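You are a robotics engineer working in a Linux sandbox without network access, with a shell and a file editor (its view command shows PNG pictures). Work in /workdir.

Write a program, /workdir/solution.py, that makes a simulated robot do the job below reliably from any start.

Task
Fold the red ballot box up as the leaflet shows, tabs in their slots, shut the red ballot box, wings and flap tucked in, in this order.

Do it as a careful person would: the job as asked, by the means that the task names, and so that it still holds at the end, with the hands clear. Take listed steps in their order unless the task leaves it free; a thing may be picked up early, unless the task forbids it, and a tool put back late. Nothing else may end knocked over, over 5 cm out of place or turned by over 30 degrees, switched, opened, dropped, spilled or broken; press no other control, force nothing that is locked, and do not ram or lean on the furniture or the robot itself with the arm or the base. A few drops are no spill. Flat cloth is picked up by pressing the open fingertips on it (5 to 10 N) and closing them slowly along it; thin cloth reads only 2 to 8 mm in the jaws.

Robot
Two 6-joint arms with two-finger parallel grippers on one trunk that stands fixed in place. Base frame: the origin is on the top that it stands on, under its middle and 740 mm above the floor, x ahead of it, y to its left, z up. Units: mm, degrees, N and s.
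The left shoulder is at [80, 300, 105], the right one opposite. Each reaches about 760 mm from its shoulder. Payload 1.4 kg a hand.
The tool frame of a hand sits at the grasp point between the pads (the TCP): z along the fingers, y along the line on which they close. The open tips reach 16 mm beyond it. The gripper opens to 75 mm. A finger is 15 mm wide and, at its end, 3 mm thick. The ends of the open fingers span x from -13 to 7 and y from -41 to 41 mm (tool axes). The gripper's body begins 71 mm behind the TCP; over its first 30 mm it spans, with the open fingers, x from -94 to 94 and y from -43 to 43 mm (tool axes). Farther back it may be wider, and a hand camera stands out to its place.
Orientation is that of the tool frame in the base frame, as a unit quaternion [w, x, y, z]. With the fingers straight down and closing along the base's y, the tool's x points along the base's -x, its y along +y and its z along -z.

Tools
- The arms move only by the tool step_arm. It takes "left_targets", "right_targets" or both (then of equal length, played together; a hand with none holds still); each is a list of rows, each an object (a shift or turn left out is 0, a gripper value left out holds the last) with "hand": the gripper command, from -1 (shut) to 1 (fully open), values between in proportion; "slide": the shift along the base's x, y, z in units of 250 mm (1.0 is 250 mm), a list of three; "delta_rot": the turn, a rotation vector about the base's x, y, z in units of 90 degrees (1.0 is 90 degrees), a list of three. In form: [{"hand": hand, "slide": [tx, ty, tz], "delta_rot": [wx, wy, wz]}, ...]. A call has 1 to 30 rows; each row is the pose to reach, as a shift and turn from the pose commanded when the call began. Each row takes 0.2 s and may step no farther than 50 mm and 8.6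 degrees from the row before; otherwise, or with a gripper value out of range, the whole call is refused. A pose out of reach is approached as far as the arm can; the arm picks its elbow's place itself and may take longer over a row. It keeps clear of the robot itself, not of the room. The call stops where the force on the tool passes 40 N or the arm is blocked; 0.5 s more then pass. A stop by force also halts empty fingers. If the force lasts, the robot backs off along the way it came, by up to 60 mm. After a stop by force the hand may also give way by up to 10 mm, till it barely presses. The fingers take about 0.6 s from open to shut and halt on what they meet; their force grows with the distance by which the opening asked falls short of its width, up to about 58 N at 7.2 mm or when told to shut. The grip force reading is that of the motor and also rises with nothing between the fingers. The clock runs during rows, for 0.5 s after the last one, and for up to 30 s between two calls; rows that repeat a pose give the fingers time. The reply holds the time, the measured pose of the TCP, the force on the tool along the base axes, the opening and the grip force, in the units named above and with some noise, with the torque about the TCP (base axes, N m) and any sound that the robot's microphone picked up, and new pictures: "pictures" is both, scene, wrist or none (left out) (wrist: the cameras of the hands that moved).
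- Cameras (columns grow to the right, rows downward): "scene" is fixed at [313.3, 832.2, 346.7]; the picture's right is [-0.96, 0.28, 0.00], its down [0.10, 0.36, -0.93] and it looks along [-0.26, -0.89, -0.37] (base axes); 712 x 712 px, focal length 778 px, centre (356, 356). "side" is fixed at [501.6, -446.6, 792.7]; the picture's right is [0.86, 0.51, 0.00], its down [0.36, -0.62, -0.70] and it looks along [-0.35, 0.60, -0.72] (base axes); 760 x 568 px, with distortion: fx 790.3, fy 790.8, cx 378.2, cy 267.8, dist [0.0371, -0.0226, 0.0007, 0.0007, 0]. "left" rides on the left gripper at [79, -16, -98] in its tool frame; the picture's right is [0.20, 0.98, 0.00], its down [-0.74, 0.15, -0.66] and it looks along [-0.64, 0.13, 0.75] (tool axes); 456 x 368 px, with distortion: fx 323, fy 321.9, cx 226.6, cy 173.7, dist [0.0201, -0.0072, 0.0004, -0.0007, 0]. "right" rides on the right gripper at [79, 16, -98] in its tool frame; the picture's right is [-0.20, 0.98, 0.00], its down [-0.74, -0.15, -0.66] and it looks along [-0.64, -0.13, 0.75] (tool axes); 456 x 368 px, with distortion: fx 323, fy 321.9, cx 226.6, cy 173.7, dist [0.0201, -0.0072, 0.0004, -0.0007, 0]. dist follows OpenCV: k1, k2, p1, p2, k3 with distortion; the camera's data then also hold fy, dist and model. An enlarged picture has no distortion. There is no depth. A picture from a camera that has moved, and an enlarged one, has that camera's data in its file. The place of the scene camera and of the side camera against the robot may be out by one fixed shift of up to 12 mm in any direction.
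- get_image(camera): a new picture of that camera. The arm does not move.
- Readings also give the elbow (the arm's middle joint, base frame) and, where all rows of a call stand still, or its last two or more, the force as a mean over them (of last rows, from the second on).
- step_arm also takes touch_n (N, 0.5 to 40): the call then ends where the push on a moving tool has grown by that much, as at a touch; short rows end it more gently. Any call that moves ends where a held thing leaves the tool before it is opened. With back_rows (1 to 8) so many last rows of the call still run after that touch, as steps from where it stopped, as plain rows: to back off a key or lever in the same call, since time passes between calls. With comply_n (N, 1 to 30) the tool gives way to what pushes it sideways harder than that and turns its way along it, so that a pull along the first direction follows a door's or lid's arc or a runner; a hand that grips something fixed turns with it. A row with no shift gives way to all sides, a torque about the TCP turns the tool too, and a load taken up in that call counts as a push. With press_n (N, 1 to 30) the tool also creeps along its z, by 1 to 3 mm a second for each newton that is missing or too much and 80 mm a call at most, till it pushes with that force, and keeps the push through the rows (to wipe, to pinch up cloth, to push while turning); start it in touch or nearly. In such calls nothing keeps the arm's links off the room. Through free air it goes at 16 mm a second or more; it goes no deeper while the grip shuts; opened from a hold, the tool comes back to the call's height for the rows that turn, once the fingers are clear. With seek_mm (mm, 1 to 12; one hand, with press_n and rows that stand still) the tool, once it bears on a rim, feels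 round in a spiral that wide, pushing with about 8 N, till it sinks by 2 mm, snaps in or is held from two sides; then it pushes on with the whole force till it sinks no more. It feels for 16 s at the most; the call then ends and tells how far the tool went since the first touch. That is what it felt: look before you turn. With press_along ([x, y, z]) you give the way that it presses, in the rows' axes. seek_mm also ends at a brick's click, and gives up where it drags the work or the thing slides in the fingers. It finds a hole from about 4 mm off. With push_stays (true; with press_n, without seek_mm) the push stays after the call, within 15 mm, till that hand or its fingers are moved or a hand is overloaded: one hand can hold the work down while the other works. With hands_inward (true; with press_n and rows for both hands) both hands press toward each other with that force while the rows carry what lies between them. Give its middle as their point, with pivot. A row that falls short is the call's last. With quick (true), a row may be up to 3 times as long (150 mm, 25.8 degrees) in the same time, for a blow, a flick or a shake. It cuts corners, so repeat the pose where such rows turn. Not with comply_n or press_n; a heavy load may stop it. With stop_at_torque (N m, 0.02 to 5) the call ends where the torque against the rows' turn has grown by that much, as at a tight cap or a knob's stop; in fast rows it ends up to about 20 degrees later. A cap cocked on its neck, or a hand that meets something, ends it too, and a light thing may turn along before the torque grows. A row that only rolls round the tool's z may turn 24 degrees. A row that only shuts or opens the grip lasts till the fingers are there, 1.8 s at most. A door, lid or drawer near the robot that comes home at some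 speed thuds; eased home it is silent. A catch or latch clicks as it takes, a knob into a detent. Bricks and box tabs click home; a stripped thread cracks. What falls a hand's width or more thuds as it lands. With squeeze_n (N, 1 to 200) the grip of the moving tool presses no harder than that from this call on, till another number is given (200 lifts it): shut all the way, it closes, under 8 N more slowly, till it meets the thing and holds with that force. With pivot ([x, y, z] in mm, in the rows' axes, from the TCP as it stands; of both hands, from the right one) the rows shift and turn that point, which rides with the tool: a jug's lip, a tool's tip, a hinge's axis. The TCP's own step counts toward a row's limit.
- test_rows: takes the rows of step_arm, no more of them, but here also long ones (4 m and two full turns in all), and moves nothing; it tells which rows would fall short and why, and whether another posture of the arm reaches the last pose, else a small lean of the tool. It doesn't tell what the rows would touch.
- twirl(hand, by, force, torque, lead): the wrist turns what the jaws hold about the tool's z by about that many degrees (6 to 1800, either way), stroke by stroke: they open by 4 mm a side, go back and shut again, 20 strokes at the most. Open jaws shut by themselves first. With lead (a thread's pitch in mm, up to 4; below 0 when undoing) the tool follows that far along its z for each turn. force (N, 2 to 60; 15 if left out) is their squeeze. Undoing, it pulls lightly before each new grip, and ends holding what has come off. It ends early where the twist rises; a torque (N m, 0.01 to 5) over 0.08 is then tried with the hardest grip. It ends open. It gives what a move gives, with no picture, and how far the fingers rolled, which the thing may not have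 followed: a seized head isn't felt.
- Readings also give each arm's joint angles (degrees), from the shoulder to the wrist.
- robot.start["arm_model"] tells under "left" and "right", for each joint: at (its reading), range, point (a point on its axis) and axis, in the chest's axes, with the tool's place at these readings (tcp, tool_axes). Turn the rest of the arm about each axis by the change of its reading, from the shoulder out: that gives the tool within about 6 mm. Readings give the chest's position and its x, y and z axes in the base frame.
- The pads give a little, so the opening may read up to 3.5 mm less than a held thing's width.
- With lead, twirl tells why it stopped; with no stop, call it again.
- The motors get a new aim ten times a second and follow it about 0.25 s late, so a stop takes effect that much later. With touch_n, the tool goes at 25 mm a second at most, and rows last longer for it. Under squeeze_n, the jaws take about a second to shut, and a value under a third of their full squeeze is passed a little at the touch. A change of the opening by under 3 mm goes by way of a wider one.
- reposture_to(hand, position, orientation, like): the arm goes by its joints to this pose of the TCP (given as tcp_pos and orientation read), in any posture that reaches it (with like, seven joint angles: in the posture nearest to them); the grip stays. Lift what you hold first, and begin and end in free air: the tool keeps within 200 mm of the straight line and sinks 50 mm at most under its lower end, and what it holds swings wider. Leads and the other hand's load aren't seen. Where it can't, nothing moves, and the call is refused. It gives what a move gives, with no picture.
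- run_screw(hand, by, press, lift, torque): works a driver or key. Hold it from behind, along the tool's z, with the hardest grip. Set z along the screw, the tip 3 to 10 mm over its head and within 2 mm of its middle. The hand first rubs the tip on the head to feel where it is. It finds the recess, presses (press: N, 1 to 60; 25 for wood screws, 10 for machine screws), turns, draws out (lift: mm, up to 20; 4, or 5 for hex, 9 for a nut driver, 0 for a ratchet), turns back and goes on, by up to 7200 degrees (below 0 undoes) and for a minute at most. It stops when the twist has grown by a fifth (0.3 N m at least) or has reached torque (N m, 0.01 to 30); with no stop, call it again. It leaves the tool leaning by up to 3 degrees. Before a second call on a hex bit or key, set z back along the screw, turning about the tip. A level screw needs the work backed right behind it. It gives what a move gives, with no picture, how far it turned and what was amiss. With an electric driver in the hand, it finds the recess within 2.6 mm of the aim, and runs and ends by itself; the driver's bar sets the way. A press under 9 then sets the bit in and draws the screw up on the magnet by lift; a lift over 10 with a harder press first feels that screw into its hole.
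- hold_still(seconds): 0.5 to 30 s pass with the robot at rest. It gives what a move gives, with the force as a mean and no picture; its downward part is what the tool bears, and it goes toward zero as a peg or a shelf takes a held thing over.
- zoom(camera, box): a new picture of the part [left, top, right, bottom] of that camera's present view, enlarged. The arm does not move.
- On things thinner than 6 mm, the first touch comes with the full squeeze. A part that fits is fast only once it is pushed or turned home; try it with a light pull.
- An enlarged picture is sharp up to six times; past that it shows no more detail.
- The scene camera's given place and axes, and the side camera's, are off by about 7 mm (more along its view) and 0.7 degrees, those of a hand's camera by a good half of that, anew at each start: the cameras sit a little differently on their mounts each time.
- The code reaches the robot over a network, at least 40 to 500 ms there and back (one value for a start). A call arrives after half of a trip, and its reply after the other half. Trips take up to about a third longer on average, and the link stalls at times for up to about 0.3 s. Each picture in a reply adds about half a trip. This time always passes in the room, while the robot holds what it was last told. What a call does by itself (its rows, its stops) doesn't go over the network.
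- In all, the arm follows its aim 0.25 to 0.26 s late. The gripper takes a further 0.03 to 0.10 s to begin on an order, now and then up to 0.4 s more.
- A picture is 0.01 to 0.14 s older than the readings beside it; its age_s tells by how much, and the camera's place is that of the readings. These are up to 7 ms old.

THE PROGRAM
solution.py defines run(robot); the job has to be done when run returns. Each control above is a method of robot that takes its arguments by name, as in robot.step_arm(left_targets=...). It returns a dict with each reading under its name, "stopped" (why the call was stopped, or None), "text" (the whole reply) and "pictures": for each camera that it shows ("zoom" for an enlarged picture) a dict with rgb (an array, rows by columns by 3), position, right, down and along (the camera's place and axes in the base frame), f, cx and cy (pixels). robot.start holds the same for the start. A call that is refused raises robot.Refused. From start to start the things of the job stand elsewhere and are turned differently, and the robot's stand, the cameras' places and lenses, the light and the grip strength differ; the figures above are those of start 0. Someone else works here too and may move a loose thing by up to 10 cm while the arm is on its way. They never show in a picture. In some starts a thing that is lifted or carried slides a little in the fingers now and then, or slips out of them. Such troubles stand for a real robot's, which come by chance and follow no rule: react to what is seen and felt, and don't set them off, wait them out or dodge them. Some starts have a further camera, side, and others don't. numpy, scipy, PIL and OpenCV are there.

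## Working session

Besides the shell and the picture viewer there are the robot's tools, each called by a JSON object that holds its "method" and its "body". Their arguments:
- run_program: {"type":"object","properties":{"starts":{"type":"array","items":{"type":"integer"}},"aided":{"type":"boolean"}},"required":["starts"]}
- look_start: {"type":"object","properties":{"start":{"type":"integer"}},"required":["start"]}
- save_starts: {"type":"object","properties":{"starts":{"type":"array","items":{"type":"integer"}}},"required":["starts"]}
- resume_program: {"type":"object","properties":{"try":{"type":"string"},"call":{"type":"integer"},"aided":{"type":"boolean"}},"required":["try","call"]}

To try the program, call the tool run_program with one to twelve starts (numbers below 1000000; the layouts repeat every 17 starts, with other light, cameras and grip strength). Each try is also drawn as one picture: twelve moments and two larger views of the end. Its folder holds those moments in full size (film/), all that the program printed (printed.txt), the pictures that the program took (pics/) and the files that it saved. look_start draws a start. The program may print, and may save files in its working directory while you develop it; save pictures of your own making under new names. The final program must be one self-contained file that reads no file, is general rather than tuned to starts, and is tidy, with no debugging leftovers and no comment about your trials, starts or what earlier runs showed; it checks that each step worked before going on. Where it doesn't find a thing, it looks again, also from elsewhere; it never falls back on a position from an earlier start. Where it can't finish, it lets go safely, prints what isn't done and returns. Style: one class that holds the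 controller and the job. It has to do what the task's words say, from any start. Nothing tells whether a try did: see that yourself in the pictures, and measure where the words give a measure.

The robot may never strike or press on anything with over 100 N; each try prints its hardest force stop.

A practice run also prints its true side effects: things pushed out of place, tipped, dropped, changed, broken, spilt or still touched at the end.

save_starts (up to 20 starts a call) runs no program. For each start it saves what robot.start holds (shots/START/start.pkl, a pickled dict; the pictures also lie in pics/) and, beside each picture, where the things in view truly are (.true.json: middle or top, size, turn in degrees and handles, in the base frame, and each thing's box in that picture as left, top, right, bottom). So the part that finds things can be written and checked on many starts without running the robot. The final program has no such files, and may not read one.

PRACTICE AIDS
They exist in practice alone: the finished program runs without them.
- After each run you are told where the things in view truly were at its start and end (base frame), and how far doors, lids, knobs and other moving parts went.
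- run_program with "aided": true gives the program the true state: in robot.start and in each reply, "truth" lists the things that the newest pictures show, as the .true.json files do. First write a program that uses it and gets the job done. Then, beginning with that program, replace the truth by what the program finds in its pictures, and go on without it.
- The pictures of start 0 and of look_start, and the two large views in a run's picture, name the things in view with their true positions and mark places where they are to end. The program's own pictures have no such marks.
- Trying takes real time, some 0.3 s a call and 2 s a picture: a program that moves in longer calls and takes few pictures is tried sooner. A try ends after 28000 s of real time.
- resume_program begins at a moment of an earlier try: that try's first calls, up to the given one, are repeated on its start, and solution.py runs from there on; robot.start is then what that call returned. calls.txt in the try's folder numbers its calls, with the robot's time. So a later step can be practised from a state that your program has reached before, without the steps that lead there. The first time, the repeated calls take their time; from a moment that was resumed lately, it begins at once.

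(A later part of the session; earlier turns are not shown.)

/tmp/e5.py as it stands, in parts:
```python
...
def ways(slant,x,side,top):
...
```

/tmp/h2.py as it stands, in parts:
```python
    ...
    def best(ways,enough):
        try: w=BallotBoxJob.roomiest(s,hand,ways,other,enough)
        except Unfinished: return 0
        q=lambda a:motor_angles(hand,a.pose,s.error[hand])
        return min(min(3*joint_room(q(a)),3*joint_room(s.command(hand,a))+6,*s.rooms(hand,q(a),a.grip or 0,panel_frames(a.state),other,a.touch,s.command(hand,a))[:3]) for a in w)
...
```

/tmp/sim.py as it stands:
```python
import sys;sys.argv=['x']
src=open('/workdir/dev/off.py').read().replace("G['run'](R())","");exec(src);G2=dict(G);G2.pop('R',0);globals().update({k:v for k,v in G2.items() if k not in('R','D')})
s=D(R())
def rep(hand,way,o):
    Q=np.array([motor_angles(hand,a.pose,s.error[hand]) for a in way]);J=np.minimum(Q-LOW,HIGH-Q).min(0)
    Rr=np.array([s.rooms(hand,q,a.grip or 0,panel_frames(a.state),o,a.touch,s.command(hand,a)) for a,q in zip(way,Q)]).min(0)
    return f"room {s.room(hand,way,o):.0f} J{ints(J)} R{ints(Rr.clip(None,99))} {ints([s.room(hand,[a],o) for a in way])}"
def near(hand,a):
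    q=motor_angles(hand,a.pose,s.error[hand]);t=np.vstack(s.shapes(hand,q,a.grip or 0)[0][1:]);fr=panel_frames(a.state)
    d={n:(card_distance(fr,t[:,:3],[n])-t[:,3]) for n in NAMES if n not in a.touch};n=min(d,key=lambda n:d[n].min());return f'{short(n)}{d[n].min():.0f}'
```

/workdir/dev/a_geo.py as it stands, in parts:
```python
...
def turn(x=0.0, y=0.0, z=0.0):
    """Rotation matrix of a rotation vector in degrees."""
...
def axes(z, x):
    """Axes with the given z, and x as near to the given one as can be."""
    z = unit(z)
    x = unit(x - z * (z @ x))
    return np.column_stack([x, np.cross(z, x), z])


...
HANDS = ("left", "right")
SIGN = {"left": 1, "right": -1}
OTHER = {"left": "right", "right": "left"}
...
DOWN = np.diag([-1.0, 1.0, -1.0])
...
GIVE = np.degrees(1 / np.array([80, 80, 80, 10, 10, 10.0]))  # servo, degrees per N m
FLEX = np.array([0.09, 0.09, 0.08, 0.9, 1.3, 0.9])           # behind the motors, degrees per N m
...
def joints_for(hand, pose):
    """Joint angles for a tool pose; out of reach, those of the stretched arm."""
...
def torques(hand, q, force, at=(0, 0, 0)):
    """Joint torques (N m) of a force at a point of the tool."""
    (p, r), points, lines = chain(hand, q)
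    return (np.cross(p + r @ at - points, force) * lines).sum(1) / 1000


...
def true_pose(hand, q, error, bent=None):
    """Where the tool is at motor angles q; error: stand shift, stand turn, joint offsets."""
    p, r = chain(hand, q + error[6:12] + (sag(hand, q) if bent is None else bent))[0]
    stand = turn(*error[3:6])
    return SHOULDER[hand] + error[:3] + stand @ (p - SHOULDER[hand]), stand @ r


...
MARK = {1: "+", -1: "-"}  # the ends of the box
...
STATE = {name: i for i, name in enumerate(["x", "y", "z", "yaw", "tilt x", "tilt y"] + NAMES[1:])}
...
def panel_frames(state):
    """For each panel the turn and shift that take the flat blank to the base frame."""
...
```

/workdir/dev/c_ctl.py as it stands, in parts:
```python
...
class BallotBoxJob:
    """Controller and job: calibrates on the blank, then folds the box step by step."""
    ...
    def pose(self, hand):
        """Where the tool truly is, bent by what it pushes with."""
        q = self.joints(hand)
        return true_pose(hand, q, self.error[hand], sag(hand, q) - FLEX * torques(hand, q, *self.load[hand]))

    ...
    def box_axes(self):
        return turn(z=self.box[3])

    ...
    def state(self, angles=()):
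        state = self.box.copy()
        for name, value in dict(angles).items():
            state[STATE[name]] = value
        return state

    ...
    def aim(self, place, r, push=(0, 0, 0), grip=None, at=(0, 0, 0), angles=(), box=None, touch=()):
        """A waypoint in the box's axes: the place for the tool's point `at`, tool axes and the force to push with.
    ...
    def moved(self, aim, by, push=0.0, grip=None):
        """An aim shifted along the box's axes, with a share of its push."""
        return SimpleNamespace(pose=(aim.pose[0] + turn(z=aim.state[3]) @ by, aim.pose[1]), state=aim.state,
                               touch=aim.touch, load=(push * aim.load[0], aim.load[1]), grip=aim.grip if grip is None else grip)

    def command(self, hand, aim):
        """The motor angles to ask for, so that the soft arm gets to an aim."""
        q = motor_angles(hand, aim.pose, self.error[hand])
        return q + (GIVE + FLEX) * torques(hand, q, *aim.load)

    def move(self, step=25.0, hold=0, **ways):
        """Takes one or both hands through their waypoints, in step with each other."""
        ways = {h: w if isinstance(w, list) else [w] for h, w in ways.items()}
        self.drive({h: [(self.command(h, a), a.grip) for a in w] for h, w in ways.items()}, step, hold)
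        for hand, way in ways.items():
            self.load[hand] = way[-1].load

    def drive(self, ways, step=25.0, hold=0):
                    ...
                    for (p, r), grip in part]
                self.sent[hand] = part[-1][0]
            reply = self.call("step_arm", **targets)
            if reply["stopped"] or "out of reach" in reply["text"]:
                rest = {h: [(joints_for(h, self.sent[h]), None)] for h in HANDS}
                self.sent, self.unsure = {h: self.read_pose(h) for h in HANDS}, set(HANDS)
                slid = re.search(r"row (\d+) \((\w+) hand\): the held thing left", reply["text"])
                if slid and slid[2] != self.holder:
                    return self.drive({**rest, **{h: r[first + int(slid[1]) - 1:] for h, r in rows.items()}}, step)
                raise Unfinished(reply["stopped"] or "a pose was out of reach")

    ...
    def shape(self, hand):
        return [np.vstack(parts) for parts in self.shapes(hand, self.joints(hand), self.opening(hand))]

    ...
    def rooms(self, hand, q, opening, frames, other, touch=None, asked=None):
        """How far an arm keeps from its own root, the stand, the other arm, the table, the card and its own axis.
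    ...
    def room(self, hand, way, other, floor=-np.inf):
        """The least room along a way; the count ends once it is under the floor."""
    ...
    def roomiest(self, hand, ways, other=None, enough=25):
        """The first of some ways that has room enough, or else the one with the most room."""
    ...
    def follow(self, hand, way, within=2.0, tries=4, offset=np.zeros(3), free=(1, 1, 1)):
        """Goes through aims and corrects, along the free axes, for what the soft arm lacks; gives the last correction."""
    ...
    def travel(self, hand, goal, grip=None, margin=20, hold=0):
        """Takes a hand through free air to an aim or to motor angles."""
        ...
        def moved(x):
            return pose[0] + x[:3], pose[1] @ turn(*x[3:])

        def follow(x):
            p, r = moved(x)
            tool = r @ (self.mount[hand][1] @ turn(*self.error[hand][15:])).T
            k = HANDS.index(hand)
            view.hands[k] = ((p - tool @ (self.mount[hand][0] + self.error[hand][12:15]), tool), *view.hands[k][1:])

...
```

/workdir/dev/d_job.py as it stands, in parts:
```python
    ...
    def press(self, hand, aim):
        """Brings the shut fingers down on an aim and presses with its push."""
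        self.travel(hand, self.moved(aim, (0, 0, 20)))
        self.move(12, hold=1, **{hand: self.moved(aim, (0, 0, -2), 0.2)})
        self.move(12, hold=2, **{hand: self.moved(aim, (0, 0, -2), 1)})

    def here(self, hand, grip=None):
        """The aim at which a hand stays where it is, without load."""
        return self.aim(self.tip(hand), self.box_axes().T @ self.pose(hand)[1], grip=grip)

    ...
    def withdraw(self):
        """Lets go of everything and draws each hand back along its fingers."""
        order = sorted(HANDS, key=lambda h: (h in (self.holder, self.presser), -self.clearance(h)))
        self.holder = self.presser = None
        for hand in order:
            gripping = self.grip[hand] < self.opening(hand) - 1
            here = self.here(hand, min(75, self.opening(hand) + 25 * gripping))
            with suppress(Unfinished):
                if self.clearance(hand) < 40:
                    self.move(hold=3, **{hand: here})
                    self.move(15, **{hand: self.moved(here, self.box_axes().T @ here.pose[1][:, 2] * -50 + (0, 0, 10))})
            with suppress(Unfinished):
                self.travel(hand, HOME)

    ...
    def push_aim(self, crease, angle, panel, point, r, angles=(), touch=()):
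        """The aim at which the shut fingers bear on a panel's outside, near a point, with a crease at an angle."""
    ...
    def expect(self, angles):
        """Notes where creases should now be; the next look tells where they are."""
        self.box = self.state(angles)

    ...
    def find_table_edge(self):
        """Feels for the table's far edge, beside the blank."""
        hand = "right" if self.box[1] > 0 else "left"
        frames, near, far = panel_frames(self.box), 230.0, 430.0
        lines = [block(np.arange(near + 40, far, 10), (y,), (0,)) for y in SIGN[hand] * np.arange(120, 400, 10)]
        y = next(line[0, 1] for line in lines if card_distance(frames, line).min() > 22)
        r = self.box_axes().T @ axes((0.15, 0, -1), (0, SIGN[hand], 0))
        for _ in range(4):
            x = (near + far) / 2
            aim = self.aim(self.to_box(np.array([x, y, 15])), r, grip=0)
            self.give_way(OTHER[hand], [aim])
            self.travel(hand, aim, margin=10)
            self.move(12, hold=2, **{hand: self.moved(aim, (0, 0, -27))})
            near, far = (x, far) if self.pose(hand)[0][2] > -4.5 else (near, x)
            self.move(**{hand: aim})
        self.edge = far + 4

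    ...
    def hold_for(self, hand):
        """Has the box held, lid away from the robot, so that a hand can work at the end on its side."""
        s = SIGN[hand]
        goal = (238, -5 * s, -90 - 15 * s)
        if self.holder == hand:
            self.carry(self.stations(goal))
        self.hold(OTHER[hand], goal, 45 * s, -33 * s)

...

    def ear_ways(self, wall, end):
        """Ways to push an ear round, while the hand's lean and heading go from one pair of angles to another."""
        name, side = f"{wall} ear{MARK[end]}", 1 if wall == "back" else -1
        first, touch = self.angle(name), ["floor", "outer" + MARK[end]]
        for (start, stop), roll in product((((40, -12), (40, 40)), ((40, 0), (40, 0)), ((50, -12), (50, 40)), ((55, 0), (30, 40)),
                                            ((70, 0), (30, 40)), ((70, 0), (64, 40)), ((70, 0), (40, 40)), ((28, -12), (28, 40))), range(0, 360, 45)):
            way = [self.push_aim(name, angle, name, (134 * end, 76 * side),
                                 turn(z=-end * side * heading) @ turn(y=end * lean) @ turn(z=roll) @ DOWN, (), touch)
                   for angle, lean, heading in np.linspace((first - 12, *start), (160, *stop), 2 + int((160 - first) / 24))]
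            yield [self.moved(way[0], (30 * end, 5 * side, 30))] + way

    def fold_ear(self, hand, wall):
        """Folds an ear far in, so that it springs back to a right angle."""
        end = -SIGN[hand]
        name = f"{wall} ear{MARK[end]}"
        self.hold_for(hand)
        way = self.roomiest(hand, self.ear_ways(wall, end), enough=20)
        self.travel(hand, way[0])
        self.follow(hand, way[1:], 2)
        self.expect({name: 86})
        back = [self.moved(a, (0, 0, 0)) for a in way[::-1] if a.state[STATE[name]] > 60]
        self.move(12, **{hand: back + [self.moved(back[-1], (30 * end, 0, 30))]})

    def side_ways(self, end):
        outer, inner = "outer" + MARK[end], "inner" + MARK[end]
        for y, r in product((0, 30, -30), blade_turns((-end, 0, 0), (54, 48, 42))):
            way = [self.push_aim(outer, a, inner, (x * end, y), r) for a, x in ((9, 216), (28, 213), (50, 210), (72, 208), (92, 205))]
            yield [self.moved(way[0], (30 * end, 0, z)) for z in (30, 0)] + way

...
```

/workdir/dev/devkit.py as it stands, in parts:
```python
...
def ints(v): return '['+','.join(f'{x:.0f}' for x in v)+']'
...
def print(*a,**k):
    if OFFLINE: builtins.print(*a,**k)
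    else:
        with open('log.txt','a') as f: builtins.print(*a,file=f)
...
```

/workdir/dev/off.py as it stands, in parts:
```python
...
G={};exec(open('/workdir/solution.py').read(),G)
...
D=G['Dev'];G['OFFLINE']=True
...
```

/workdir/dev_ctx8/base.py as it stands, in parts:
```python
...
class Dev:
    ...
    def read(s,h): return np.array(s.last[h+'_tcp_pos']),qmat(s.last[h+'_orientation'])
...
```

```bash
cd /workdir && for s in 19 27 32 39; do echo == $s; awk '/^STEP the lid is not folded/{p=1} p' runs/061_start$s/log.txt | sed -E 's/ (fe|be|o|i|t)[+-]=[0-9]+\??//g; s/off\[[^]]*\]//' | grep -v '^ plan\|^ see x1.*s $' | cut -c1-110 | head -$([ $s = 19 ] && echo 34 || echo 28); done
```

```text
== 19
STEP the lid is not folded ['lid'] t 1028.5 real 1537
 lack[0,6,5]#502 R[-25,32,154]f[-0,3,1]g0 [236,2,2] -88/0 B=91 L=18 P=53 w+=84
 lack[-0,-3,1]#503 R[-24,7,143]f[-1,3,2]g0 [236,2,2] -88/0 B=91 L=35 P=53
 lack[0,-6,-4]#504 R[-25,-14,123]f[1,2,2]g0 [236,2,2] -88/0 B=91 L=52 P=53
 lack[-0,-1,-4]#505 R[-24,-32,90]f[0,2,2]g0 [236,2,2] -88/0 B=91 L=76 P=53
 lack[-0,1,1]#506 R[-23,-34,85]f[-1,1,3]g0 [236,2,2] -88/0 B=91 L=80 P=53
look#511 L[-87,-7,68]f[1,-1,24]g0 [236,2,2] -88/0 B=91 L=44 P=53 w+=88 w-=88
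 see x1 ag0.81 least0.26 15s ERR w+-4
STEP the lid is not shut ['lid', 'flap'] t 1051.7 real 1573
 lack[0,4,1]#514 R[-26,-47,94]f[-1,-0,1]g75 [236,2,2] -88/0 B=91 L=69 P=62
 lack[-0,3,1]#515 R[-26,-46,93]f[0,-1,1]g75 [236,2,2] -88/0 
 lack[-0,2,1]#516 R[-26,-45,93]f[-0,-1,1]g75 [236,2,2] -88/0 
 lack[-0,3,4]#517 R[-25,-41,92]f[1,-2,0]g62 [236,2,2] -88/0 B=91 L=65 P=78
 lack[-0,2,3]#518 R[-25,-39,93]f[2,-2,0]g62 [236,2,2] -88/0 B=91 L=65 P=80
 lack[-0,1,1]#519 R[-25,-38,95]f[0,-2,0]g62 [236,2,2] -88/0 B=91 L=63 P=82
 lack[-0,-0,1]#520 R[-25,-31,98]f[1,-3,1]g50 [236,2,2] -88/0 B=91 L=58 P=99
 lack[-0,-0,-1]#521 R[-25,-24,103]f[1,-4,1]g38 [236,2,2] -88/0 B=89 L=58 P=110
 lack[-0,-4,-4]#522 R[-25,-25,99]f[-1,-3,2]g38 [237,2,2] -88/0 B=89 L=60 P=110
 lack[-0,-3,-2]#523 R[-25,-26,97]f[-1,-2,3]g38 [237,2,2] -88/0 B=89 L=62 P=109
 lack[-0,-2,-1]#524 R[-25,-27,95]f[-0,-3,3]g38 [237,2,2] -88/0 B=89 L=63 P=108
 lack[-0,-2,-1]#525 R[-25,-31,88]f[0,-2,2]g38 [237,2,2] -88/0 B=89 L=69 P=104
 lack[-0,-6,-1]#526 R[-25,-42,79]f[-1,1,2]g75 [237,2,2] -88/0 B=89 L=68 P=103
 lack[0,-3,-2]#527 R[-26,-46,80]f[0,0,1]g75 [237,2,2] -88/0 
 lack[0,-2,-2]#528 R[-27,-47,80]f[-1,2,2]g75 [237,2,2] -88/0 
 lack[0,1,-3]#529 R[-26,-54,66]f[-1,1,1]g75 [237,2,2] -88/0 B=89 L=79 P=98
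 lack[-0,1,1]#530 R[-26,-54,62]f[-1,0,3]g75 [237,2,2] -88/0 B=89 L=82 P=96
 lack[-0,2,1]#531 R[-25,-56,46]f[-1,-0,6]g75 [237,2,2] -88/0 B=89 L=93 P=86
look#536 L[-87,-7,68]f[1,-0,24]g0 [237,2,2] -88/0 B=89 L=93 P=86 w+=89 w-=89
 see x1 ag0.89 least0.58 9s ERR P-4 w+-5
look#542  [237,2,2] -88/0 
 see x1 ag0.87 least0.50 10s ERR P-4 w+-5
DONE
== 27
STEP the lid is not folded ['lid'] t 1161.1 real 1634
 lack[0,8,5]#549 L[25,30,153]f[2,2,-0]g0 [236,1,2] -92/0 B=91 L=18 P=52
 lack[0,-4,-0]#550 L[25,9,144]f[2,3,2]g0 [236,1,2] -92/0 B=91 L=33 P=52
 lack[-0,-4,-4]#551 L[26,-15,122]f[2,2,2]g0 [236,1,2] -92/0 B=91 L=52 P=52
 lack[-0,-1,-3]#552 L[25,-32,90]f[0,1,3]g0 [236,1,2] -92/0 B=91 L=76 P=52
 lack[0,1,1]#553 L[24,-34,85]f[0,0,3]g0 [236,1,2] -92/0 B=91 L=80 P=52
look#558 R[86,-7,70]f[-0,-2,24]g0 [236,1,2] -92/0 B=91 L=44 P=52 w+=89 w-=92
STEP the lid is not shut ['lid', 'flap'] t 1186.8 real 1670
 lack[-0,4,-1]#561 L[27,-47,95]f[2,0,1]g75 [237,1,2] -92/0 B=91 L=70 P=61
 lack[-0,2,0]#562 L[27,-45,94]f[0,-1,1]g75 [237,1,2] -92/0 
 lack[-0,5,3]#563 L[27,-42,93]f[1,-2,1]g62 [237,1,2] -92/0 B=91 L=67 P=75
 lack[-0,3,4]#564 L[26,-40,92]f[-1,-3,0]g62 [237,1,2] -92/0 B=91 L=66 P=78
 lack[-0,1,2]#565 L[26,-38,95]f[-2,-2,2]g62 [237,1,2] -92/0 B=91 L=65 P=80
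 lack[0,0,1]#566 L[26,-31,98]f[-2,-3,1]g50 [237,1,2] -92/0 B=91 L=60 P=98
 lack[-0,1,-1]#567 L[26,-25,103]f[-2,-5,0]g36 [237,1,2] -92/0 B=87 L=60 P=108
 lack[-0,-3,-4]#568 L[26,-26,99]f[0,-2,2]g38 [237,1,2] -92/0 B=87 L=62 P=108
 lack[-0,-2,-2]#569 L[26,-27,97]f[1,-2,2]g38 [237,1,2] -92/0 B=87 L=64 P=108
 lack[-0,-1,-1]#570 L[26,-28,95]f[0,-2,3]g38 [237,1,2] -92/0 B=87 L=65 P=107
 lack[-0,-2,-2]#571 L[26,-31,89]f[1,-3,2]g38 [237,1,2] -92/0 B=87 L=70 P=103
 lack[-0,-1,-0]#572 L[27,-31,87]f[0,-2,2]g38 [237,1,2] -92/0 B=87 L=71 P=102
 lack[0,-3,0]#573 L[26,-46,78]f[-0,1,2]g75 [237,1,2] -92/0 B=87 L=71 P=100
 lack[-0,-1,-1]#574 L[26,-48,78]f[0,2,1]g75 [237,1,2] -92/0 
 lack[-0,-1,-3]#575 L[26,-52,65]f[1,0,3]g75 [237,1,2] -92/0 B=87 L=81 P=96
 lack[-0,-1,1]#576 L[26,-52,61]f[-0,1,2]g75 [237,1,2] -92/0 B=87 L=84 P=94
 lack[0,-0,1]#577 L[26,-54,46]f[0,1,4]g75 [237,1,2] -92/0 B=87 L=95 P=84
look#586 R[87,-6,71]f[0,-2,24]g0 [237,1,2] -92/0 B=87 L=95 P=84 w+=88 w-=92
 see x2 ag0.82 least0.26 47s ERR L-5
look#593  [237,1,2] -92/0 
== 32
STEP the lid is not folded ['lid'] t 1000.3 real 1495
 lack[0,7,5]#529 L[24,31,153]f[1,3,0]g0 [237,1,2] -92/0 B=91 L=18 P=54
 lack[0,-4,1]#530 L[23,8,144]f[1,3,0]g0 [237,1,2] -91/0 B=91 L=34 P=54
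 lack[0,-6,-5]#531 L[23,-14,124]f[1,2,1]g0 [237,1,2] -91/0 B=91 L=52 P=54
 lack[0,-0,-5]#532 L[23,-33,91]f[0,1,2]g0 [237,1,2] -91/0 B=91 L=76 P=54
 lack[0,1,1]#533 L[22,-34,85]f[-1,0,2]g0 [237,1,2] -91/0 B=91 L=80 P=54
look#538 R[89,-5,69]f[0,-1,25]g0 [237,1,2] -91/0 B=91 L=44 P=54 w+=88 w-=88
STEP the lid is not shut ['lid', 'flap'] t 1023.1 real 1525
 lack[-0,3,-1]#541 L[27,-46,96]f[1,0,1]g74 [237,1,2] -91/0 B=91 L=68 P=64
 lack[-0,2,-0]#542 L[26,-45,95]f[1,0,1]g74 [237,1,2] -91/0 
 lack[-0,5,4]#543 L[26,-42,93]f[-0,-2,1]g62 [237,1,2] -92/0 B=91 L=65 P=77
 lack[0,3,4]#544 L[26,-40,92]f[-1,-2,0]g62 [237,1,2] -91/0 B=91 L=64 P=80
 lack[0,1,1]#545 L[26,-38,95]f[-1,-1,-0]g62 [237,1,2] -91/0 B=91 L=63 P=82
 lack[0,1,1]#546 L[26,-32,98]f[-0,-3,-0]g50 [237,1,2] -91/0 B=91 L=58 P=96
 lack[0,3,1]#547 L[26,-27,102]f[-0,-5,2]g38 [237,1,2] -91/0 B=90 L=59 P=106
 lack[0,2,0]#548 L[26,-26,102]f[-1,-4,1]g38 [237,1,2] -91/0 B=90 L=59 P=107
 lack[0,-2,-4]#549 L[26,-27,99]f[0,-2,3]g38 [237,1,2] -91/0 B=89 L=61 P=107
 lack[0,-2,-2]#550 L[26,-27,97]f[-0,-4,2]g38 [238,1,2] -91/0 B=89 L=62 P=107
 lack[0,-2,-2]#551 L[26,-27,96]f[0,-2,3]g38 [238,1,2] -91/0 
 lack[0,-2,-3]#552 L[26,-30,90]f[-1,-2,3]g38 [238,1,2] -92/0 B=89 L=68 P=103
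 lack[0,-1,-1]#553 L[26,-31,88]f[-0,-2,3]g38 [238,1,2] -92/0 B=89 L=69 P=103
 lack[0,-7,2]#554 L[24,-42,75]f[0,2,1]g75 [238,1,2] -92/0 B=89 L=70 P=102
 lack[0,-4,1]#555 L[25,-45,77]f[0,2,1]g75 [238,1,2] -92/0 
 lack[0,-2,1]#556 L[25,-47,77]f[1,1,2]g75 [238,1,2] -92/0 
 lack[0,-1,-3]#557 L[25,-52,65]f[-0,2,1]g75 [238,1,2] -92/0 B=89 L=79 P=98
 lack[0,-1,-2]#558 L[24,-53,65]f[1,2,2]g75 [238,1,2] -92/0 B=90 L=80 P=98
 lack[0,2,-0]#559 L[24,-56,47]f[-0,1,3]g75 [238,1,2] -92/0 B=90 L=92 P=88
look#564 R[90,-5,69]f[0,-1,25]g0 [238,1,2] -92/0 B=90 L=92 P=88 w+=89 w-=89
== 39
STEP the lid is not folded ['lid'] t 1099.8 real 1631
 lack[0,7,5]#483 R[-26,31,153]f[-0,4,0]g0 [237,-1,2] -88/1 B=91 L=19 P=53
 lack[-0,-4,0]#484 R[-25,9,144]f[-0,2,2]g0 [237,-1,2] -88/0 B=91 L=34 P=53
 lack[-0,-4,-2]#485 R[-25,-16,121]f[0,3,3]g0 [236,-1,2] -88/0 B=91 L=54 P=53
 lack[-0,1,-4]#486 R[-25,-34,90]f[-1,1,3]g0 [236,-1,2] -88/0 B=91 L=77 P=53
 lack[-0,1,-0]#487 R[-24,-34,87]f[1,0,2]g0 [236,-1,2] -88/0 B=91 L=79 P=53
look#492 L[-89,-10,69]f[0,-0,24]g0 [236,-1,2] -88/0 B=91 L=44 P=53 w+=88 w-=88
STEP the lid is not shut ['lid', 'flap'] t 1125.6 real 1672
 lack[0,3,-2]#495 R[-27,-46,96]f[-0,-0,1]g75 [236,-1,2] -88/0 B=91 L=68 P=62
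 lack[0,2,-0]#496 R[-27,-45,94]f[-1,-1,1]g75 [236,-1,2] -88/0 B=91 L=69 P=62
 lack[-0,4,4]#497 R[-26,-41,92]f[1,-3,0]g62 [236,-1,2] -88/0 B=91 L=66 P=75
 lack[-0,3,4]#498 R[-26,-40,92]f[1,-3,1]g62 [237,-1,2] -88/0 B=91 L=66 P=78
 lack[-0,1,2]#499 R[-26,-38,94]f[1,-3,0]g62 [237,-1,2] -88/0 B=91 L=64 P=81
 lack[-0,1,2]#500 R[-26,-32,97]f[-0,-4,0]g50 [237,-1,2] -88/0 B=91 L=58 P=97
 lack[-0,1,0]#501 R[-25,-26,102]f[0,-3,1]g36 [237,-1,2] -88/0 B=90 L=58 P=111
 lack[-0,-3,-4]#502 R[-26,-26,99]f[0,-3,2]g36 [237,-1,2] -88/0 B=90 L=59 P=113
 lack[-0,-1,-1]#503 R[-26,-28,96]f[-0,-2,3]g38 [237,-1,2] -88/0 B=90 L=61 P=109
 lack[-0,-2,-2]#504 R[-26,-31,89]f[0,-2,2]g38 [237,-1,2] -88/0 B=90 L=67 P=105
 lack[-0,-1,-1]#505 R[-26,-31,88]f[1,-3,2]g38 [237,-1,2] -88/0 
 lack[0,-4,1]#506 R[-26,-45,77]f[-0,1,4]g75 [237,-1,2] -88/0 B=90 L=68 P=103
 lack[0,-2,0]#507 R[-26,-46,78]f[-1,1,1]g75 [237,-1,2] -88/0 
 lack[0,-2,-2]#508 R[-26,-51,65]f[1,1,3]g75 [237,-1,2] -88/0 B=90 L=78 P=99
 lack[0,-1,-1]#509 R[-26,-52,63]f[-0,2,3]g75 [237,-1,2] -88/0 B=90 L=80 P=98
 lack[-0,-0,0]#510 R[-26,-54,47]f[0,0,4]g75 [237,-1,2] -88/0 B=90 L=92 P=88
look#515 L[-89,-10,69]f[0,-0,24]g0 [237,-1,2] -88/0 B=90 L=92 P=88 w+=89 w-=89
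 see x1 ag0.83 least0.25 17s ERR L-3 P-6 w--4
look#521  [237,-2,2] -88/0 
 see x1 ag0.84 least0.38 13s ERR P-6 w--4
```

```bash
cd /workdir && grep -c "held thing left" runs/0[5-6]*/log.txt | grep -v ':0'; grep -h -B1 -A1 "held thing left" runs/05[7-9]*/log.txt runs/06*/log.txt | sed -E 's/ (fe|be|o|i|t)[+-]=[0-9]+\??//g; s/off\[[^]]*\]//; s/; the commanded.*//' | cut -c1-120 | head -40; sed -n '515,519p;575,579p' runs/061_start29/calls.txt | cut -c1-260; sed -n '53,58p' runs/061_start30/calls.txt | cut -c1-260
```

```text
runs/057_start0/log.txt:1
runs/057_start9/log.txt:1
runs/058_start20/log.txt:1
runs/058_start22/log.txt:1
runs/059_start18/log.txt:1
runs/059_start19/log.txt:1
runs/059_start23/log.txt:1
runs/061_start18/log.txt:2
runs/061_start27/log.txt:1
runs/061_start29/log.txt:2
 lack[-0,-5,-3]#380 L[-84,-8,30]f[-7,-0,3]g36 [241,-14,2] -107/0 B=84 L=-6
TEXT 381 ['stopped in row 2 (left hand): the held thing left the tool
 lack[1,-6,-6]#382 L[-90,-8,27]f[-7,1,9]g22 [241,-14,2] -106/0 B=84 L=-6
--
 lack[-0,-6,0]#296 L[-84,-20,26]f[-3,1,2]g31 [243,-9,2] -106/0 B=84 L=-5 be+=-10
TEXT 297 ['stops so far: 1, the hardest at 40 N', 'stopped in row 2 (left hand): the held thing left the tool
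TEXT 298 ['stops so far: 1, the hardest at 40 N']
--
 lack[0,-5,-3]#287 L[-84,-9,29]f[-4,-1,5]g32 [234,-12,2] -106/0 B=84 L=-8 be+=-16
TEXT 288 ['stopped in row 2 (left hand): the held thing left the tool
 lack[-1,-6,-6]#289 L[-89,-8,27]f[-5,-1,8]g21 [234,-12,2] -106/0 B=85 L=-8 be+=-16
--
 lack[2,-5,-1]#274 R[82,-21,28]f[3,-1,5]g34 [243,7,2] -75/0 B=84 L=-5 be-=-10
TEXT 275 ['stopped in row 2 (right hand): the held thing left the tool
 lack[3,-5,-3]#276 R[87,-21,24]f[4,0,8]g22 [243,7,2] -75/0 B=84 L=-5 be-=-10
--
 lack[1,-5,-1]#382 R[83,-8,27]f[4,-0,6]g34 [238,6,2] -75/0 B=85 L=-12
TEXT 383 ['stopped in row 2 (right hand): the held thing left the tool
 lack[1,-6,-5]#384 R[88,-8,26]f[3,-0,6]g22 [238,7,2] -75/0 B=85 L=-12
--
 lack[1,1,-1]#375 R[83,-14,28]f[2,-0,1]g32 [238,3,2] -77/0 B=79 L=-5 be-=-6
TEXT 376 ['stopped in row 2 (right hand): the held thing left the tool
 lack[2,-1,-4]#377 R[87,-13,25]f[3,-1,3]g22 [237,4,2] -77/0 B=80 L=-5 be-=-6
--
 lack[-0,-2,0]#533 R[-26,-27,95]f[-0,-1,2]g38 [245,1,2] -83/0 B=86 L=69 P=103
TEXT 534 ['stopped in row 2 (right hand): the held thing left the tool
 lack[-0,-3,-0]#535 R[-25,-30,87]f[1,-2,1]g38 [246,-3,2] -84/0 B=86 L=74 P=99
--
 lack[0,0,0]#288 L[-89,-18,30]f[-3,1,20]g17 [238,-8,2] -105/0 B=91 L=-12 be+=-38
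TEXT 289 ['stopped in row 5 (left hand): the held thing left the tool
TEXT 290 ['stopped in row 2 (left hand): the held thing left the tool
 lack[0,0,0]#291 L[-92,-21,30]f[-0,2,-0]g11 [237,-8,2] -105/0 B=91 L=-13 be+=-38
--
 lack[0,-4,-3]#399 R[78,-21,38]f[3,-1,4]g46 [237,7,2] -74/0 B=89 L=-14
TEXT 400 ['stopped in row 2 (right hand): the held thing left the tool
 lack[-0,-4,0]#401 R[84,-22,26]f[4,0,4]g33 [237,7,2] -74/0 B=89 L=-14
--
 lack[-0,1,2]#516 R[-24,-33,98]f[1,-3,1]g50 [230,0,2] -92/0 B=91 L=61 P=98
TEXT 517 ['stopped in row 2 (right hand): the held thing left the tool
 lack[-0,-2,-1]#518 R[-24,-23,104]f[1,-4,1]g38 [246,-4,2] -91/0 B=89 L=62 P=87
515 1116.0 s step_arm
516 1117.1 s step_arm
517 1118.5 s step_arm
518 1120.1 s step_arm
519 1121.2 s step_arm
575 1215.0 s step_arm
576 1216.6 s step_arm
577 1218.4 s step_arm
578 1219.5 s step_arm
579 1220.9 s step_arm
53 101.0 s step_arm
54 102.8 s step_arm
55 103.9 s step_arm
56 105.2 s step_arm
57 106.6 s step_arm
58 107.7 s step_arm
```

View /workdir/runs/061_start29/film.png

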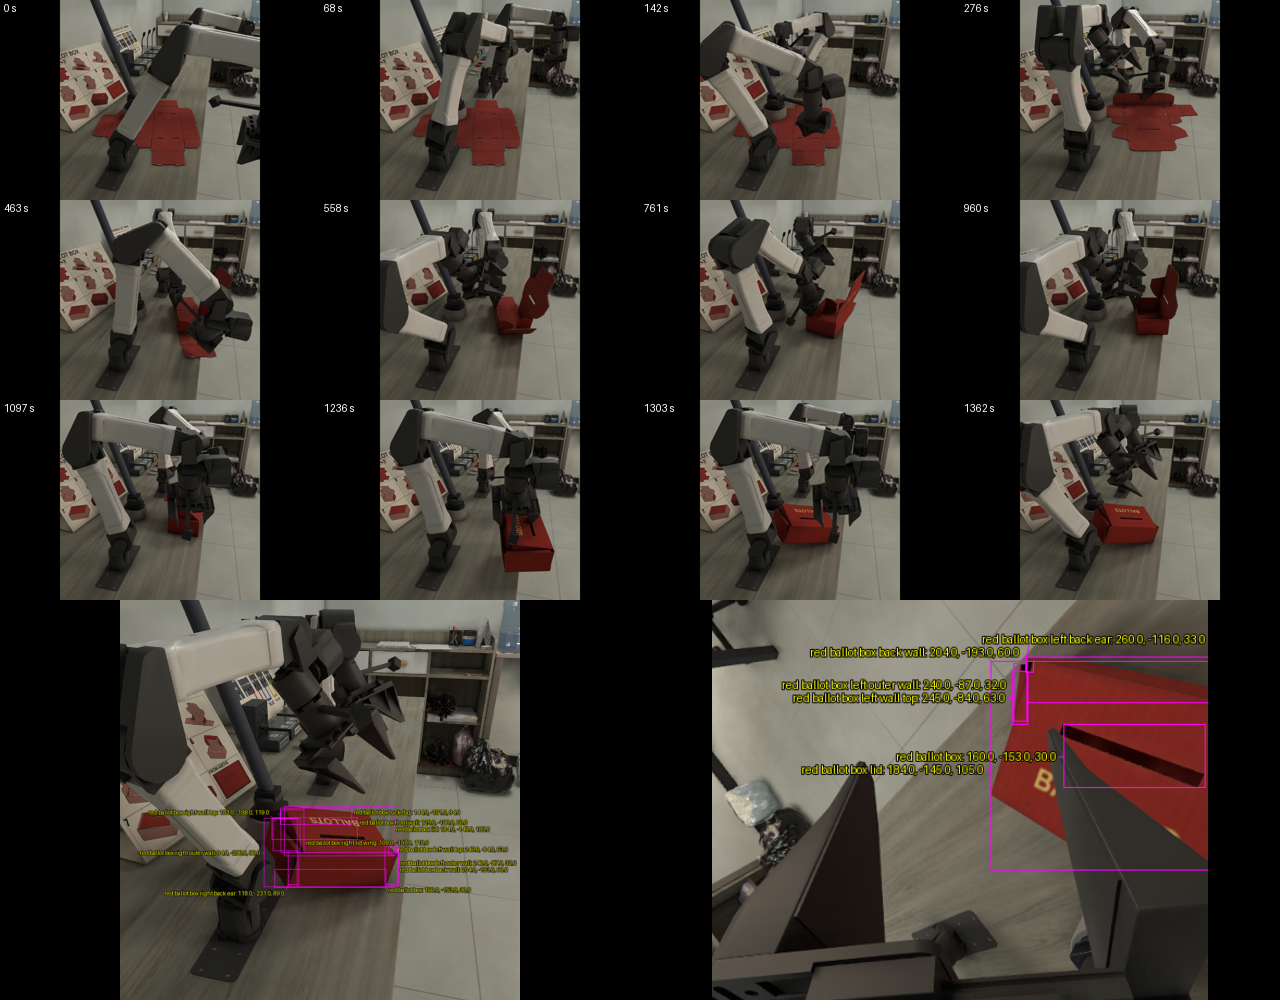

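```bash
cd /workdir && ls runs/061_start18/ck_* | tr '\n' ' '; ./mk 061_start18 359 && cat > /tmp/e1.py <<'E'
exec(open('/tmp/sim.py').read())
G['OFFLINE']=False
for h in HANDS:
  for x in (255,280,330,380):
    for y in (120,200,280):
        r=axes((0.15,0,-1),(0,SIGN[h],0));q=joints_for(h,(np.array([x,y*SIGN[h],0.]),r))
        J=np.array([torques(h,q,e) for e in np.eye(3)]);C=J@np.diag(np.radians(GIVE+FLEX))@J.T*1000
        if h=='left': print(x,y,'Czz',round(C[2,2],2),'Kzz stuck',round(np.linalg.inv(C)[2,2],1),end=' | ')
  print()
hand='right';end=1;name='back ear+';o=s.shape('left');print(s.box.round())
first=s.angle(name);touch=['floor','outer+']
for angle in (-50,-25,0,25,50,75,100,130,160):
    res=[]
    for lean,heading,roll in product((28,40,50,60,70),(-24,-12,0,20,40),range(0,360,45)):
        a=s.push_aim(name,angle,name,(134,76),turn(z=-end*heading)@turn(y=end*lean)@turn(z=roll)@DOWN,(),touch)
        res.append((s.room(hand,[a],o,0),lean,heading,roll))
    print(angle)
    for roll in range(0,360,45):
        g=sorted([r for r in res if r[3]==roll and r[0]>7],reverse=True)
        if g: print('   ',roll,' '.join(f'{l}/{h}:{r:.0f}' for r,l,h,_ in g[:9]))
E
python3 /tmp/e1.py 2>&1 | cut -c1-420
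```

```text
runs/061_start18/ck_052.pkl runs/061_start18/ck_070.pkl runs/061_start18/ck_114.pkl runs/061_start18/ck_163.pkl runs/061_start18/ck_224.pkl runs/061_start18/ck_244.pkl runs/061_start18/ck_262.pkl runs/061_start18/ck_272.pkl runs/061_start18/ck_310.pkl runs/061_start18/ck_359.pkl runs/061_start18/ck_376.pkl runs/061_start18/ck_392.pkl runs/061_start18/ck_409.pkl runs/061_start18/ck_cal.pkl /workdir/runs/061_start18/ck_359.pkl call 359
```

```bash
cd /workdir && cat log.txt | cut -c1-330; rm -f log.txt
```

```text
255 120 Czz 1.75 Kzz stuck 0.7
255 200 Czz 1.55 Kzz stuck 1.0
255 280 Czz 1.63 Kzz stuck 1.1
280 120 Czz 1.92 Kzz stuck 0.7
280 200 Czz 1.71 Kzz stuck 0.9
280 280 Czz 1.77 Kzz stuck 1.0
330 120 Czz 2.31 Kzz stuck 0.5
330 200 Czz 2.08 Kzz stuck 0.7
330 280 Czz 2.09 Kzz stuck 0.8
380 120 Czz 2.77 Kzz stuck 0.5
380 200 Czz 2.54 Kzz stuck 0.6
380 280 Czz 2.52 Kzz stuck 0.6


[237.   5.   0. -76.   0.   0.  90.  89. -13.   1.  85. -40.  -2.   3.   2.  -1.  90.  90.  90.  85.  95.   2.]
-50
    0 50/-24:33 50/-12:31 60/-12:29 70/-12:24 40/-12:21 40/-24:19 60/-24:17 40/0:15 60/0:13
    45 70/-12:33 70/0:25 60/-12:21 50/-24:9
    90 70/0:34 60/-12:31 50/-24:26 70/-12:24 60/0:23 50/-12:22 50/0:19 40/-24:19 70/20:19
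    135 60/-12:23 50/-24:22 60/0:16 50/-12:14 40/-24:11
    315 50/-24:25 60/-24:25 40/-24:15 70/-12:15 60/-12:12
-25
    0 50/-24:23 50/-12:22 60/-12:17 60/-24:17 40/0:16 50/0:15 40/-12:15 40/-24:13 40/20:12
    45 60/-12:38 50/-24:32 50/-12:32 60/0:31 50/0:29 70/-12:23 40/-24:23 40/-12:22 40/0:21
    90 60/-12:37 60/0:35 70/0:26 50/-24:26 60/20:23 50/-12:23 50/0:19 70/-12:15 50/20:9
    135 60/-12:29 60/0:24 60/20:16 50/-24:16 70/-12:14 50/-12:14 50/0:12
    180 70/0:21 60/-12:9 60/0:9
    315 50/-24:28 60/-24:20 50/-12:19 40/-24:15
0
    0 60/-24:23 50/-24:14 50/-12:13 40/20:11 50/0:11 40/0:9 40/-12:8 60/-12:8 40/-24:7
    45 50/-12:37 50/-24:36 50/0:31 60/-12:29 40/20:28 40/40:27 40/0:26 50/20:25 40/-24:24
    90 60/-12:34 50/20:29 50/0:29 50/-12:27 50/40:26 50/-24:26 60/0:24 60/40:23 60/20:22
    135 60/0:23 60/-12:22 60/40:19 60/20:18 50/20:12 50/40:12 50/0:9 70/-12:9 50/-12:7
    180 70/0:24 60/0:15 50/0:8 50/-12:7
    225 60/20:15 70/20:11 70/40:7
    315 40/-24:28 50/-24:21 28/-24:15 50/-12:15 60/-24:14 40/-12:10 60/-12:7
25
    0 40/20:15 40/0:12 60/-24:11 50/-12:11 40/-12:10 28/-24:10 50/-24:10 40/-24:9 50/0:8
    45 50/0:28 50/-12:27 40/40:26 40/20:24 50/-24:22 60/-24:21 60/-12:19 40/0:16 60/0:16
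    90 50/20:36 50/40:31 50/0:28 40/40:27 60/-12:25 60/0:23 50/-12:23 60/40:22 60/20:22
    135 60/40:22 50/40:19 60/20:19 60/0:17 60/-12:15 50/20:14 60/-24:12
    180 60/0:9 50/40:8
    225 60/20:27 50/20:27 50/40:22 60/40:12 70/20:10 40/20:10 40/40:10
    315 40/-24:27 50/-24:15 50/-12:14 28/-24:14 40/-12:10
50
    0 40/0:20 40/20:18 40/-12:18 40/-24:16 28/0:15 28/-12:9 50/-24:8 50/-12:7
    45 40/20:26 40/40:24 60/-24:23 50/0:22 28/40:19 50/-12:18 40/0:14 50/20:13 28/20:12
    90 50/40:36 50/20:34 40/40:31 60/-12:24 60/0:23 60/40:23 60/20:23 50/0:20 60/-24:20
    135 60/40:22 60/20:19 50/40:16
    180 50/40:17 50/20:11 60/-12:7
    225 50/20:37 40/40:29 50/40:29 40/20:24 60/20:21 28/40:11 70/20:11 28/20:11
    270 50/40:14 40/40:11 28/40:9
    315 40/-24:13 50/-24:11 50/-12:8
75
    0 40/0:18 40/-12:15
    45 28/40:26 40/20:24 40/40:23 28/20:14 50/-12:11 50/0:11 60/-24:9 40/0:9
    90 50/40:32 40/40:28 50/20:24 60/20:23 60/40:23 60/0:20 60/-12:8 40/20:8 50/0:8
    135 60/40:22 50/40:19 60/20:17 40/40:7
    180 50/40:17 50/20:13 40/40:9
    225 28/40:26 40/40:23 40/20:21 50/20:20 50/40:20 28/20:13 60/20:9
    270 28/40:15 40/40:12 50/40:11
100
    0 40/0:7
    45 40/20:20 28/40:16 40/40:13 28/20:10
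    90 60/20:22 50/40:17 40/40:17 60/40:17 50/20:9 70/-12:9 70/-24:8 70/0:8 70/20:7
    135 50/40:12 60/40:11
    180 50/40:15 50/20:13 40/40:12 40/20:8
    225 28/40:17 28/20:16 40/20:16 40/40:13 50/20:13 50/40:12
    270 28/40:8
130
    45 28/40:18 40/40:11 40/20:7
    90 60/40:11 50/40:10 70/20:8 70/40:7
    135 60/40:10
    180 50/20:10 50/40:8
    225 28/40:19 50/20:15 40/20:13 40/40:12 28/20:9
    270 28/40:8
160
    45 40/40:9
    90 70/20:8 60/40:8
    225 40/40:11
    270 28/40:9
```

```bash
cd /workdir && ./mk 061_start30 052 && cat > /tmp/e2.py <<'E'
exec(open('/tmp/sim.py').read())
old=D.drive
def drive(s,ways,*a,**k):
    for h,w in ways.items():
        p,r=true_pose(h,w[-1][0],s.error[h]);print(s.n+1,h,ints(p),ints(w[-1][0]),len(w),ints(s.rooms(h,w[-1][0],0,panel_frames(s.box),s.shape(OTHER[h]))))
    old(s,ways,*a,**k)
D.drive=drive
BallotBoxJob.find_table_edge(s)
E
python3 /tmp/e2.py 2>&1 | cut -c1-220; sed -n '50,72p' runs/061_start30/calls.txt | tr '\n' ';'; ls runs/061_start30/film runs/061_start30/pics | head -60 | tr '\n' ' '
```

```text
/workdir/runs/061_start30/ck_052.pkl call 52
53 left [330,220,15] [28,2,125,45,94,-65] 2 [148,183,350,18,62,237]
Traceback (most recent call last):
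  File "/tmp/e2.py", line 8, in <module>
    BallotBoxJob.find_table_edge(s)
    ~~~~~~~~~~~~~~~~~~~~~~~~~~~~^^^
  File "<string>", line 1277, in find_table_edge
  File "<string>", line 23, in move
  File "<string>", line 1816, in drive
AttributeError: 'int' object has no attribute 'items'
50 95.8 s step_arm;51 96.0 s get_image;52 96.3 s get_image;53 101.0 s step_arm;54 102.8 s step_arm;55 103.9 s step_arm;56 105.2 s step_arm;57 106.6 s step_arm;58 107.7 s step_arm;59 108.8 s reposture_to;60 110.3 s step_arm;61 112.0 s step_arm;62 115.6 s step_arm;63 116.5 s reposture_to;64 125.0 s step_arm;65 125.9 s step_arm;66 130.8 s step_arm;67 131.0 s get_image;68 131.3 s get_image;69 131.6 s get_image;70 131.9 s get_image;71 140.3 s step_arm;72 142.0 s step_arm;runs/061_start30/film: 00_0s.png 01_40s.png 02_96s.png 03_161s.png 04_243s.png 05_350s.png 06_468s.png 07_547s.png 08_640s.png 09_715s.png 10_884s.png 11_974s.png  runs/061_start30/pics: 000_left.json 000_left.png 000_right.json 000_right.png 000_scene.json 000_scene.png 000_side.json 000_side.png 003_scene.json 003_scene.png 004_side.json 004_side.png 005_scene.json 005_scene.png 006_side.json 006_side.png 009_left.json 009_left.png 012_left.json 012_left.png 014_left.json 014_left.png 017_left.json 017_left.png 019_left.json 019_left.png 022_left.json 022_left.png 024_left.json 024_left.png 027_left.json 027_left.png 030_left.json 030_left.png 032_left.json 032_left.png 035_scene.json 035_scene.png 036_side.json 036_side.png 039_right.json 039_right.png 042_right.json 042_right.png 044_right.json 
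```

```bash
cd /workdir && python3 - <<'E'
p='dev/d_job.py';s=open(p).read()
a=s.index("    def ear_ways(");b=s.index("    def side_ways(")
s=s[:a]+'''    def ear_ways(self, wall, end):
        """Ways to push an ear round; the hand's lean and heading are given for the start, a third of the way and the end."""
        name, side = f"{wall} ear{MARK[end]}", 1 if wall == "back" else -1
        first, touch = self.angle(name) - 12, ["floor", "outer" + MARK[end]]
        shares = np.linspace(0, 1, 2 + int((150 - first) / 24))
        for (leans, headings), roll in product((((40, 40, 40), (-12, 5, 40)), ((40, 40, 40), (0, 0, 0)), ((50, 50, 50), (-12, 5, 40)),
                                                ((55, 47, 30), (0, 13, 40)), ((68, 42, 36), (-12, 20, 40)),
                                                ((70, 57, 30), (0, 13, 40)), ((60, 50, 50), (-12, 20, 40)),
                                                ((50, 40, 28), (-12, 20, 40)), ((28, 28, 28), (-12, 5, 40))), range(0, 360, 45)):
            way = [self.push_aim(name, first + share * (162 - first), name, (134 * end, 76 * side),
                                 turn(z=-end * side * heading) @ turn(y=end * lean) @ turn(z=roll) @ DOWN, (), touch)
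                   for share, lean, heading in zip(shares, *(np.interp(shares, (0, 1 / 3, 1), a) for a in (leans, headings)))]
            yield [self.backed(way[0], 45)] + way

    def fold_ear(self, hand, wall):
        """Folds an ear far in, so that it springs back to a right angle."""
        end = -SIGN[hand]
        name = f"{wall} ear{MARK[end]}"
        self.hold_for(hand)
        way = self.roomiest(hand, self.ear_ways(wall, end), enough=20)
        self.travel(hand, way[0])
        self.follow(hand, way[1:], 2)
        self.expect({name: 86})
        back = [self.moved(a, (0, 0, 0)) for a in way[::-1] if a.state[STATE[name]] > 60]
        self.move(12, **{hand: back + [self.backed(back[-1], 50)]})

'''+s[b:]
s=s.replace("""                    self.move(15, **{hand: self.moved(here, self.box_axes().T @ here.pose[1][:, 2] * -50 + (0, 0, 10))})""",
"""                    self.move(15, **{hand: self.moved(self.backed(here, 50), (0, 0, 10))})""")
s=s.replace("self.move(12, hold=2, **{hand: self.moved(aim, (0, 0, -27))})","self.move(6, hold=2, **{hand: self.moved(aim, (0, 0, -27))})")
s=s.replace("self.move(12, hold=1, **{hand: self.moved(aim, (0, 0, -2), 0.2)})","self.move(7, hold=1, **{hand: self.moved(aim, (0, 0, -2), 0.2)})")
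open(p,'w').write(s)
p='dev/c_ctl.py';s=open(p).read()
s=s.replace('''    def command(self, hand, aim):''','''    def backed(self, aim, distance):
        """An aim drawn back along the fingers, without its push."""
        return self.moved(aim, -distance * aim.pose[1][:, 2] @ turn(z=aim.state[3]))

    def command(self, hand, aim):''')
s=s.replace('''                    return self.drive({**rest, **{h: r[first + int(slid[1]) - 1:] for h, r in rows.items()}}, step)
''','''                    self.drive({h: way for h, way in rest.items() if h not in rows} or rest, step, 1)
                    return self.drive({h: r[first + int(slid[1]) - 1:] for h, r in rows.items()}, step)
''')
open(p,'w').write(s)
E
cat > /tmp/e3.py <<'E'
exec(open('/tmp/sim.py').read())
import glob
def load(f):
    s.__dict__.update(pickle.load(open(f,'rb')))
for run in sorted(glob.glob('/workdir/runs/061*')):
    L=open(run+'/log.txt').read().split('\n');n=0;out=[]
    cks=sorted(int(f[-7:-4]) for f in glob.glob(run+'/ck_[0-9]*.pkl'))
    for f in cks:
        load(f'{run}/ck_{f:03d}.pkl')
        if not s.holder: continue
        hand=OTHER[s.holder];end=-SIGN[hand]
        if abs(s.box[3]+90+15*SIGN[hand])>8: continue
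        if s.angle('front ear'+MARK[end])>75 and s.angle('back ear'+MARK[end])<30:
            o=s.shape(s.holder);ws=list(s.ear_ways('back',end));best=(-99,0)
            for i,w in enumerate(ws):
                r=s.room(hand,w,o,best[0])
                if r>best[0]: best=(r,i)
            i=best[1];out.append(f"B{s.angle('back'):.0f} L{s.angle('lid'):.0f} be{s.angle('back ear'+MARK[end]):.0f} opt{i//8} roll{i%8*45} {best[0]:.0f} {near(hand,ws[i][-1])}")
    print(run[-2:],' | '.join(out))
E
./mk 061_start18 359; python3 /tmp/e3.py
```

```text
/workdir/runs/061_start18/ck_359.pkl call 359
18 B84 L-18 be-40 opt5 roll135 10 B8 | B89 L-13 be-40 opt0 roll45 2 B7
19 
24 B81 L-20 be-36 opt3 roll135 15 B8 | B87 L-7 be-37 opt1 roll0 1 w+0
25 B82 L-16 be-33 opt3 roll135 12 B8 | B88 L-13 be-32 opt0 roll45 8 B7
27 B83 L-18 be-37 opt3 roll135 11 B8 | B89 L-14 be-37 opt0 roll45 6 B7
29 
30 B82 L-19 be-38 opt3 roll135 14 B8 | B89 L-14 be-38 opt0 roll45 5 B7
32 B82 L-17 be-38 opt3 roll135 11 B8 | B87 L-15 be-38 opt3 roll45 5 w+5
34 
39 
```

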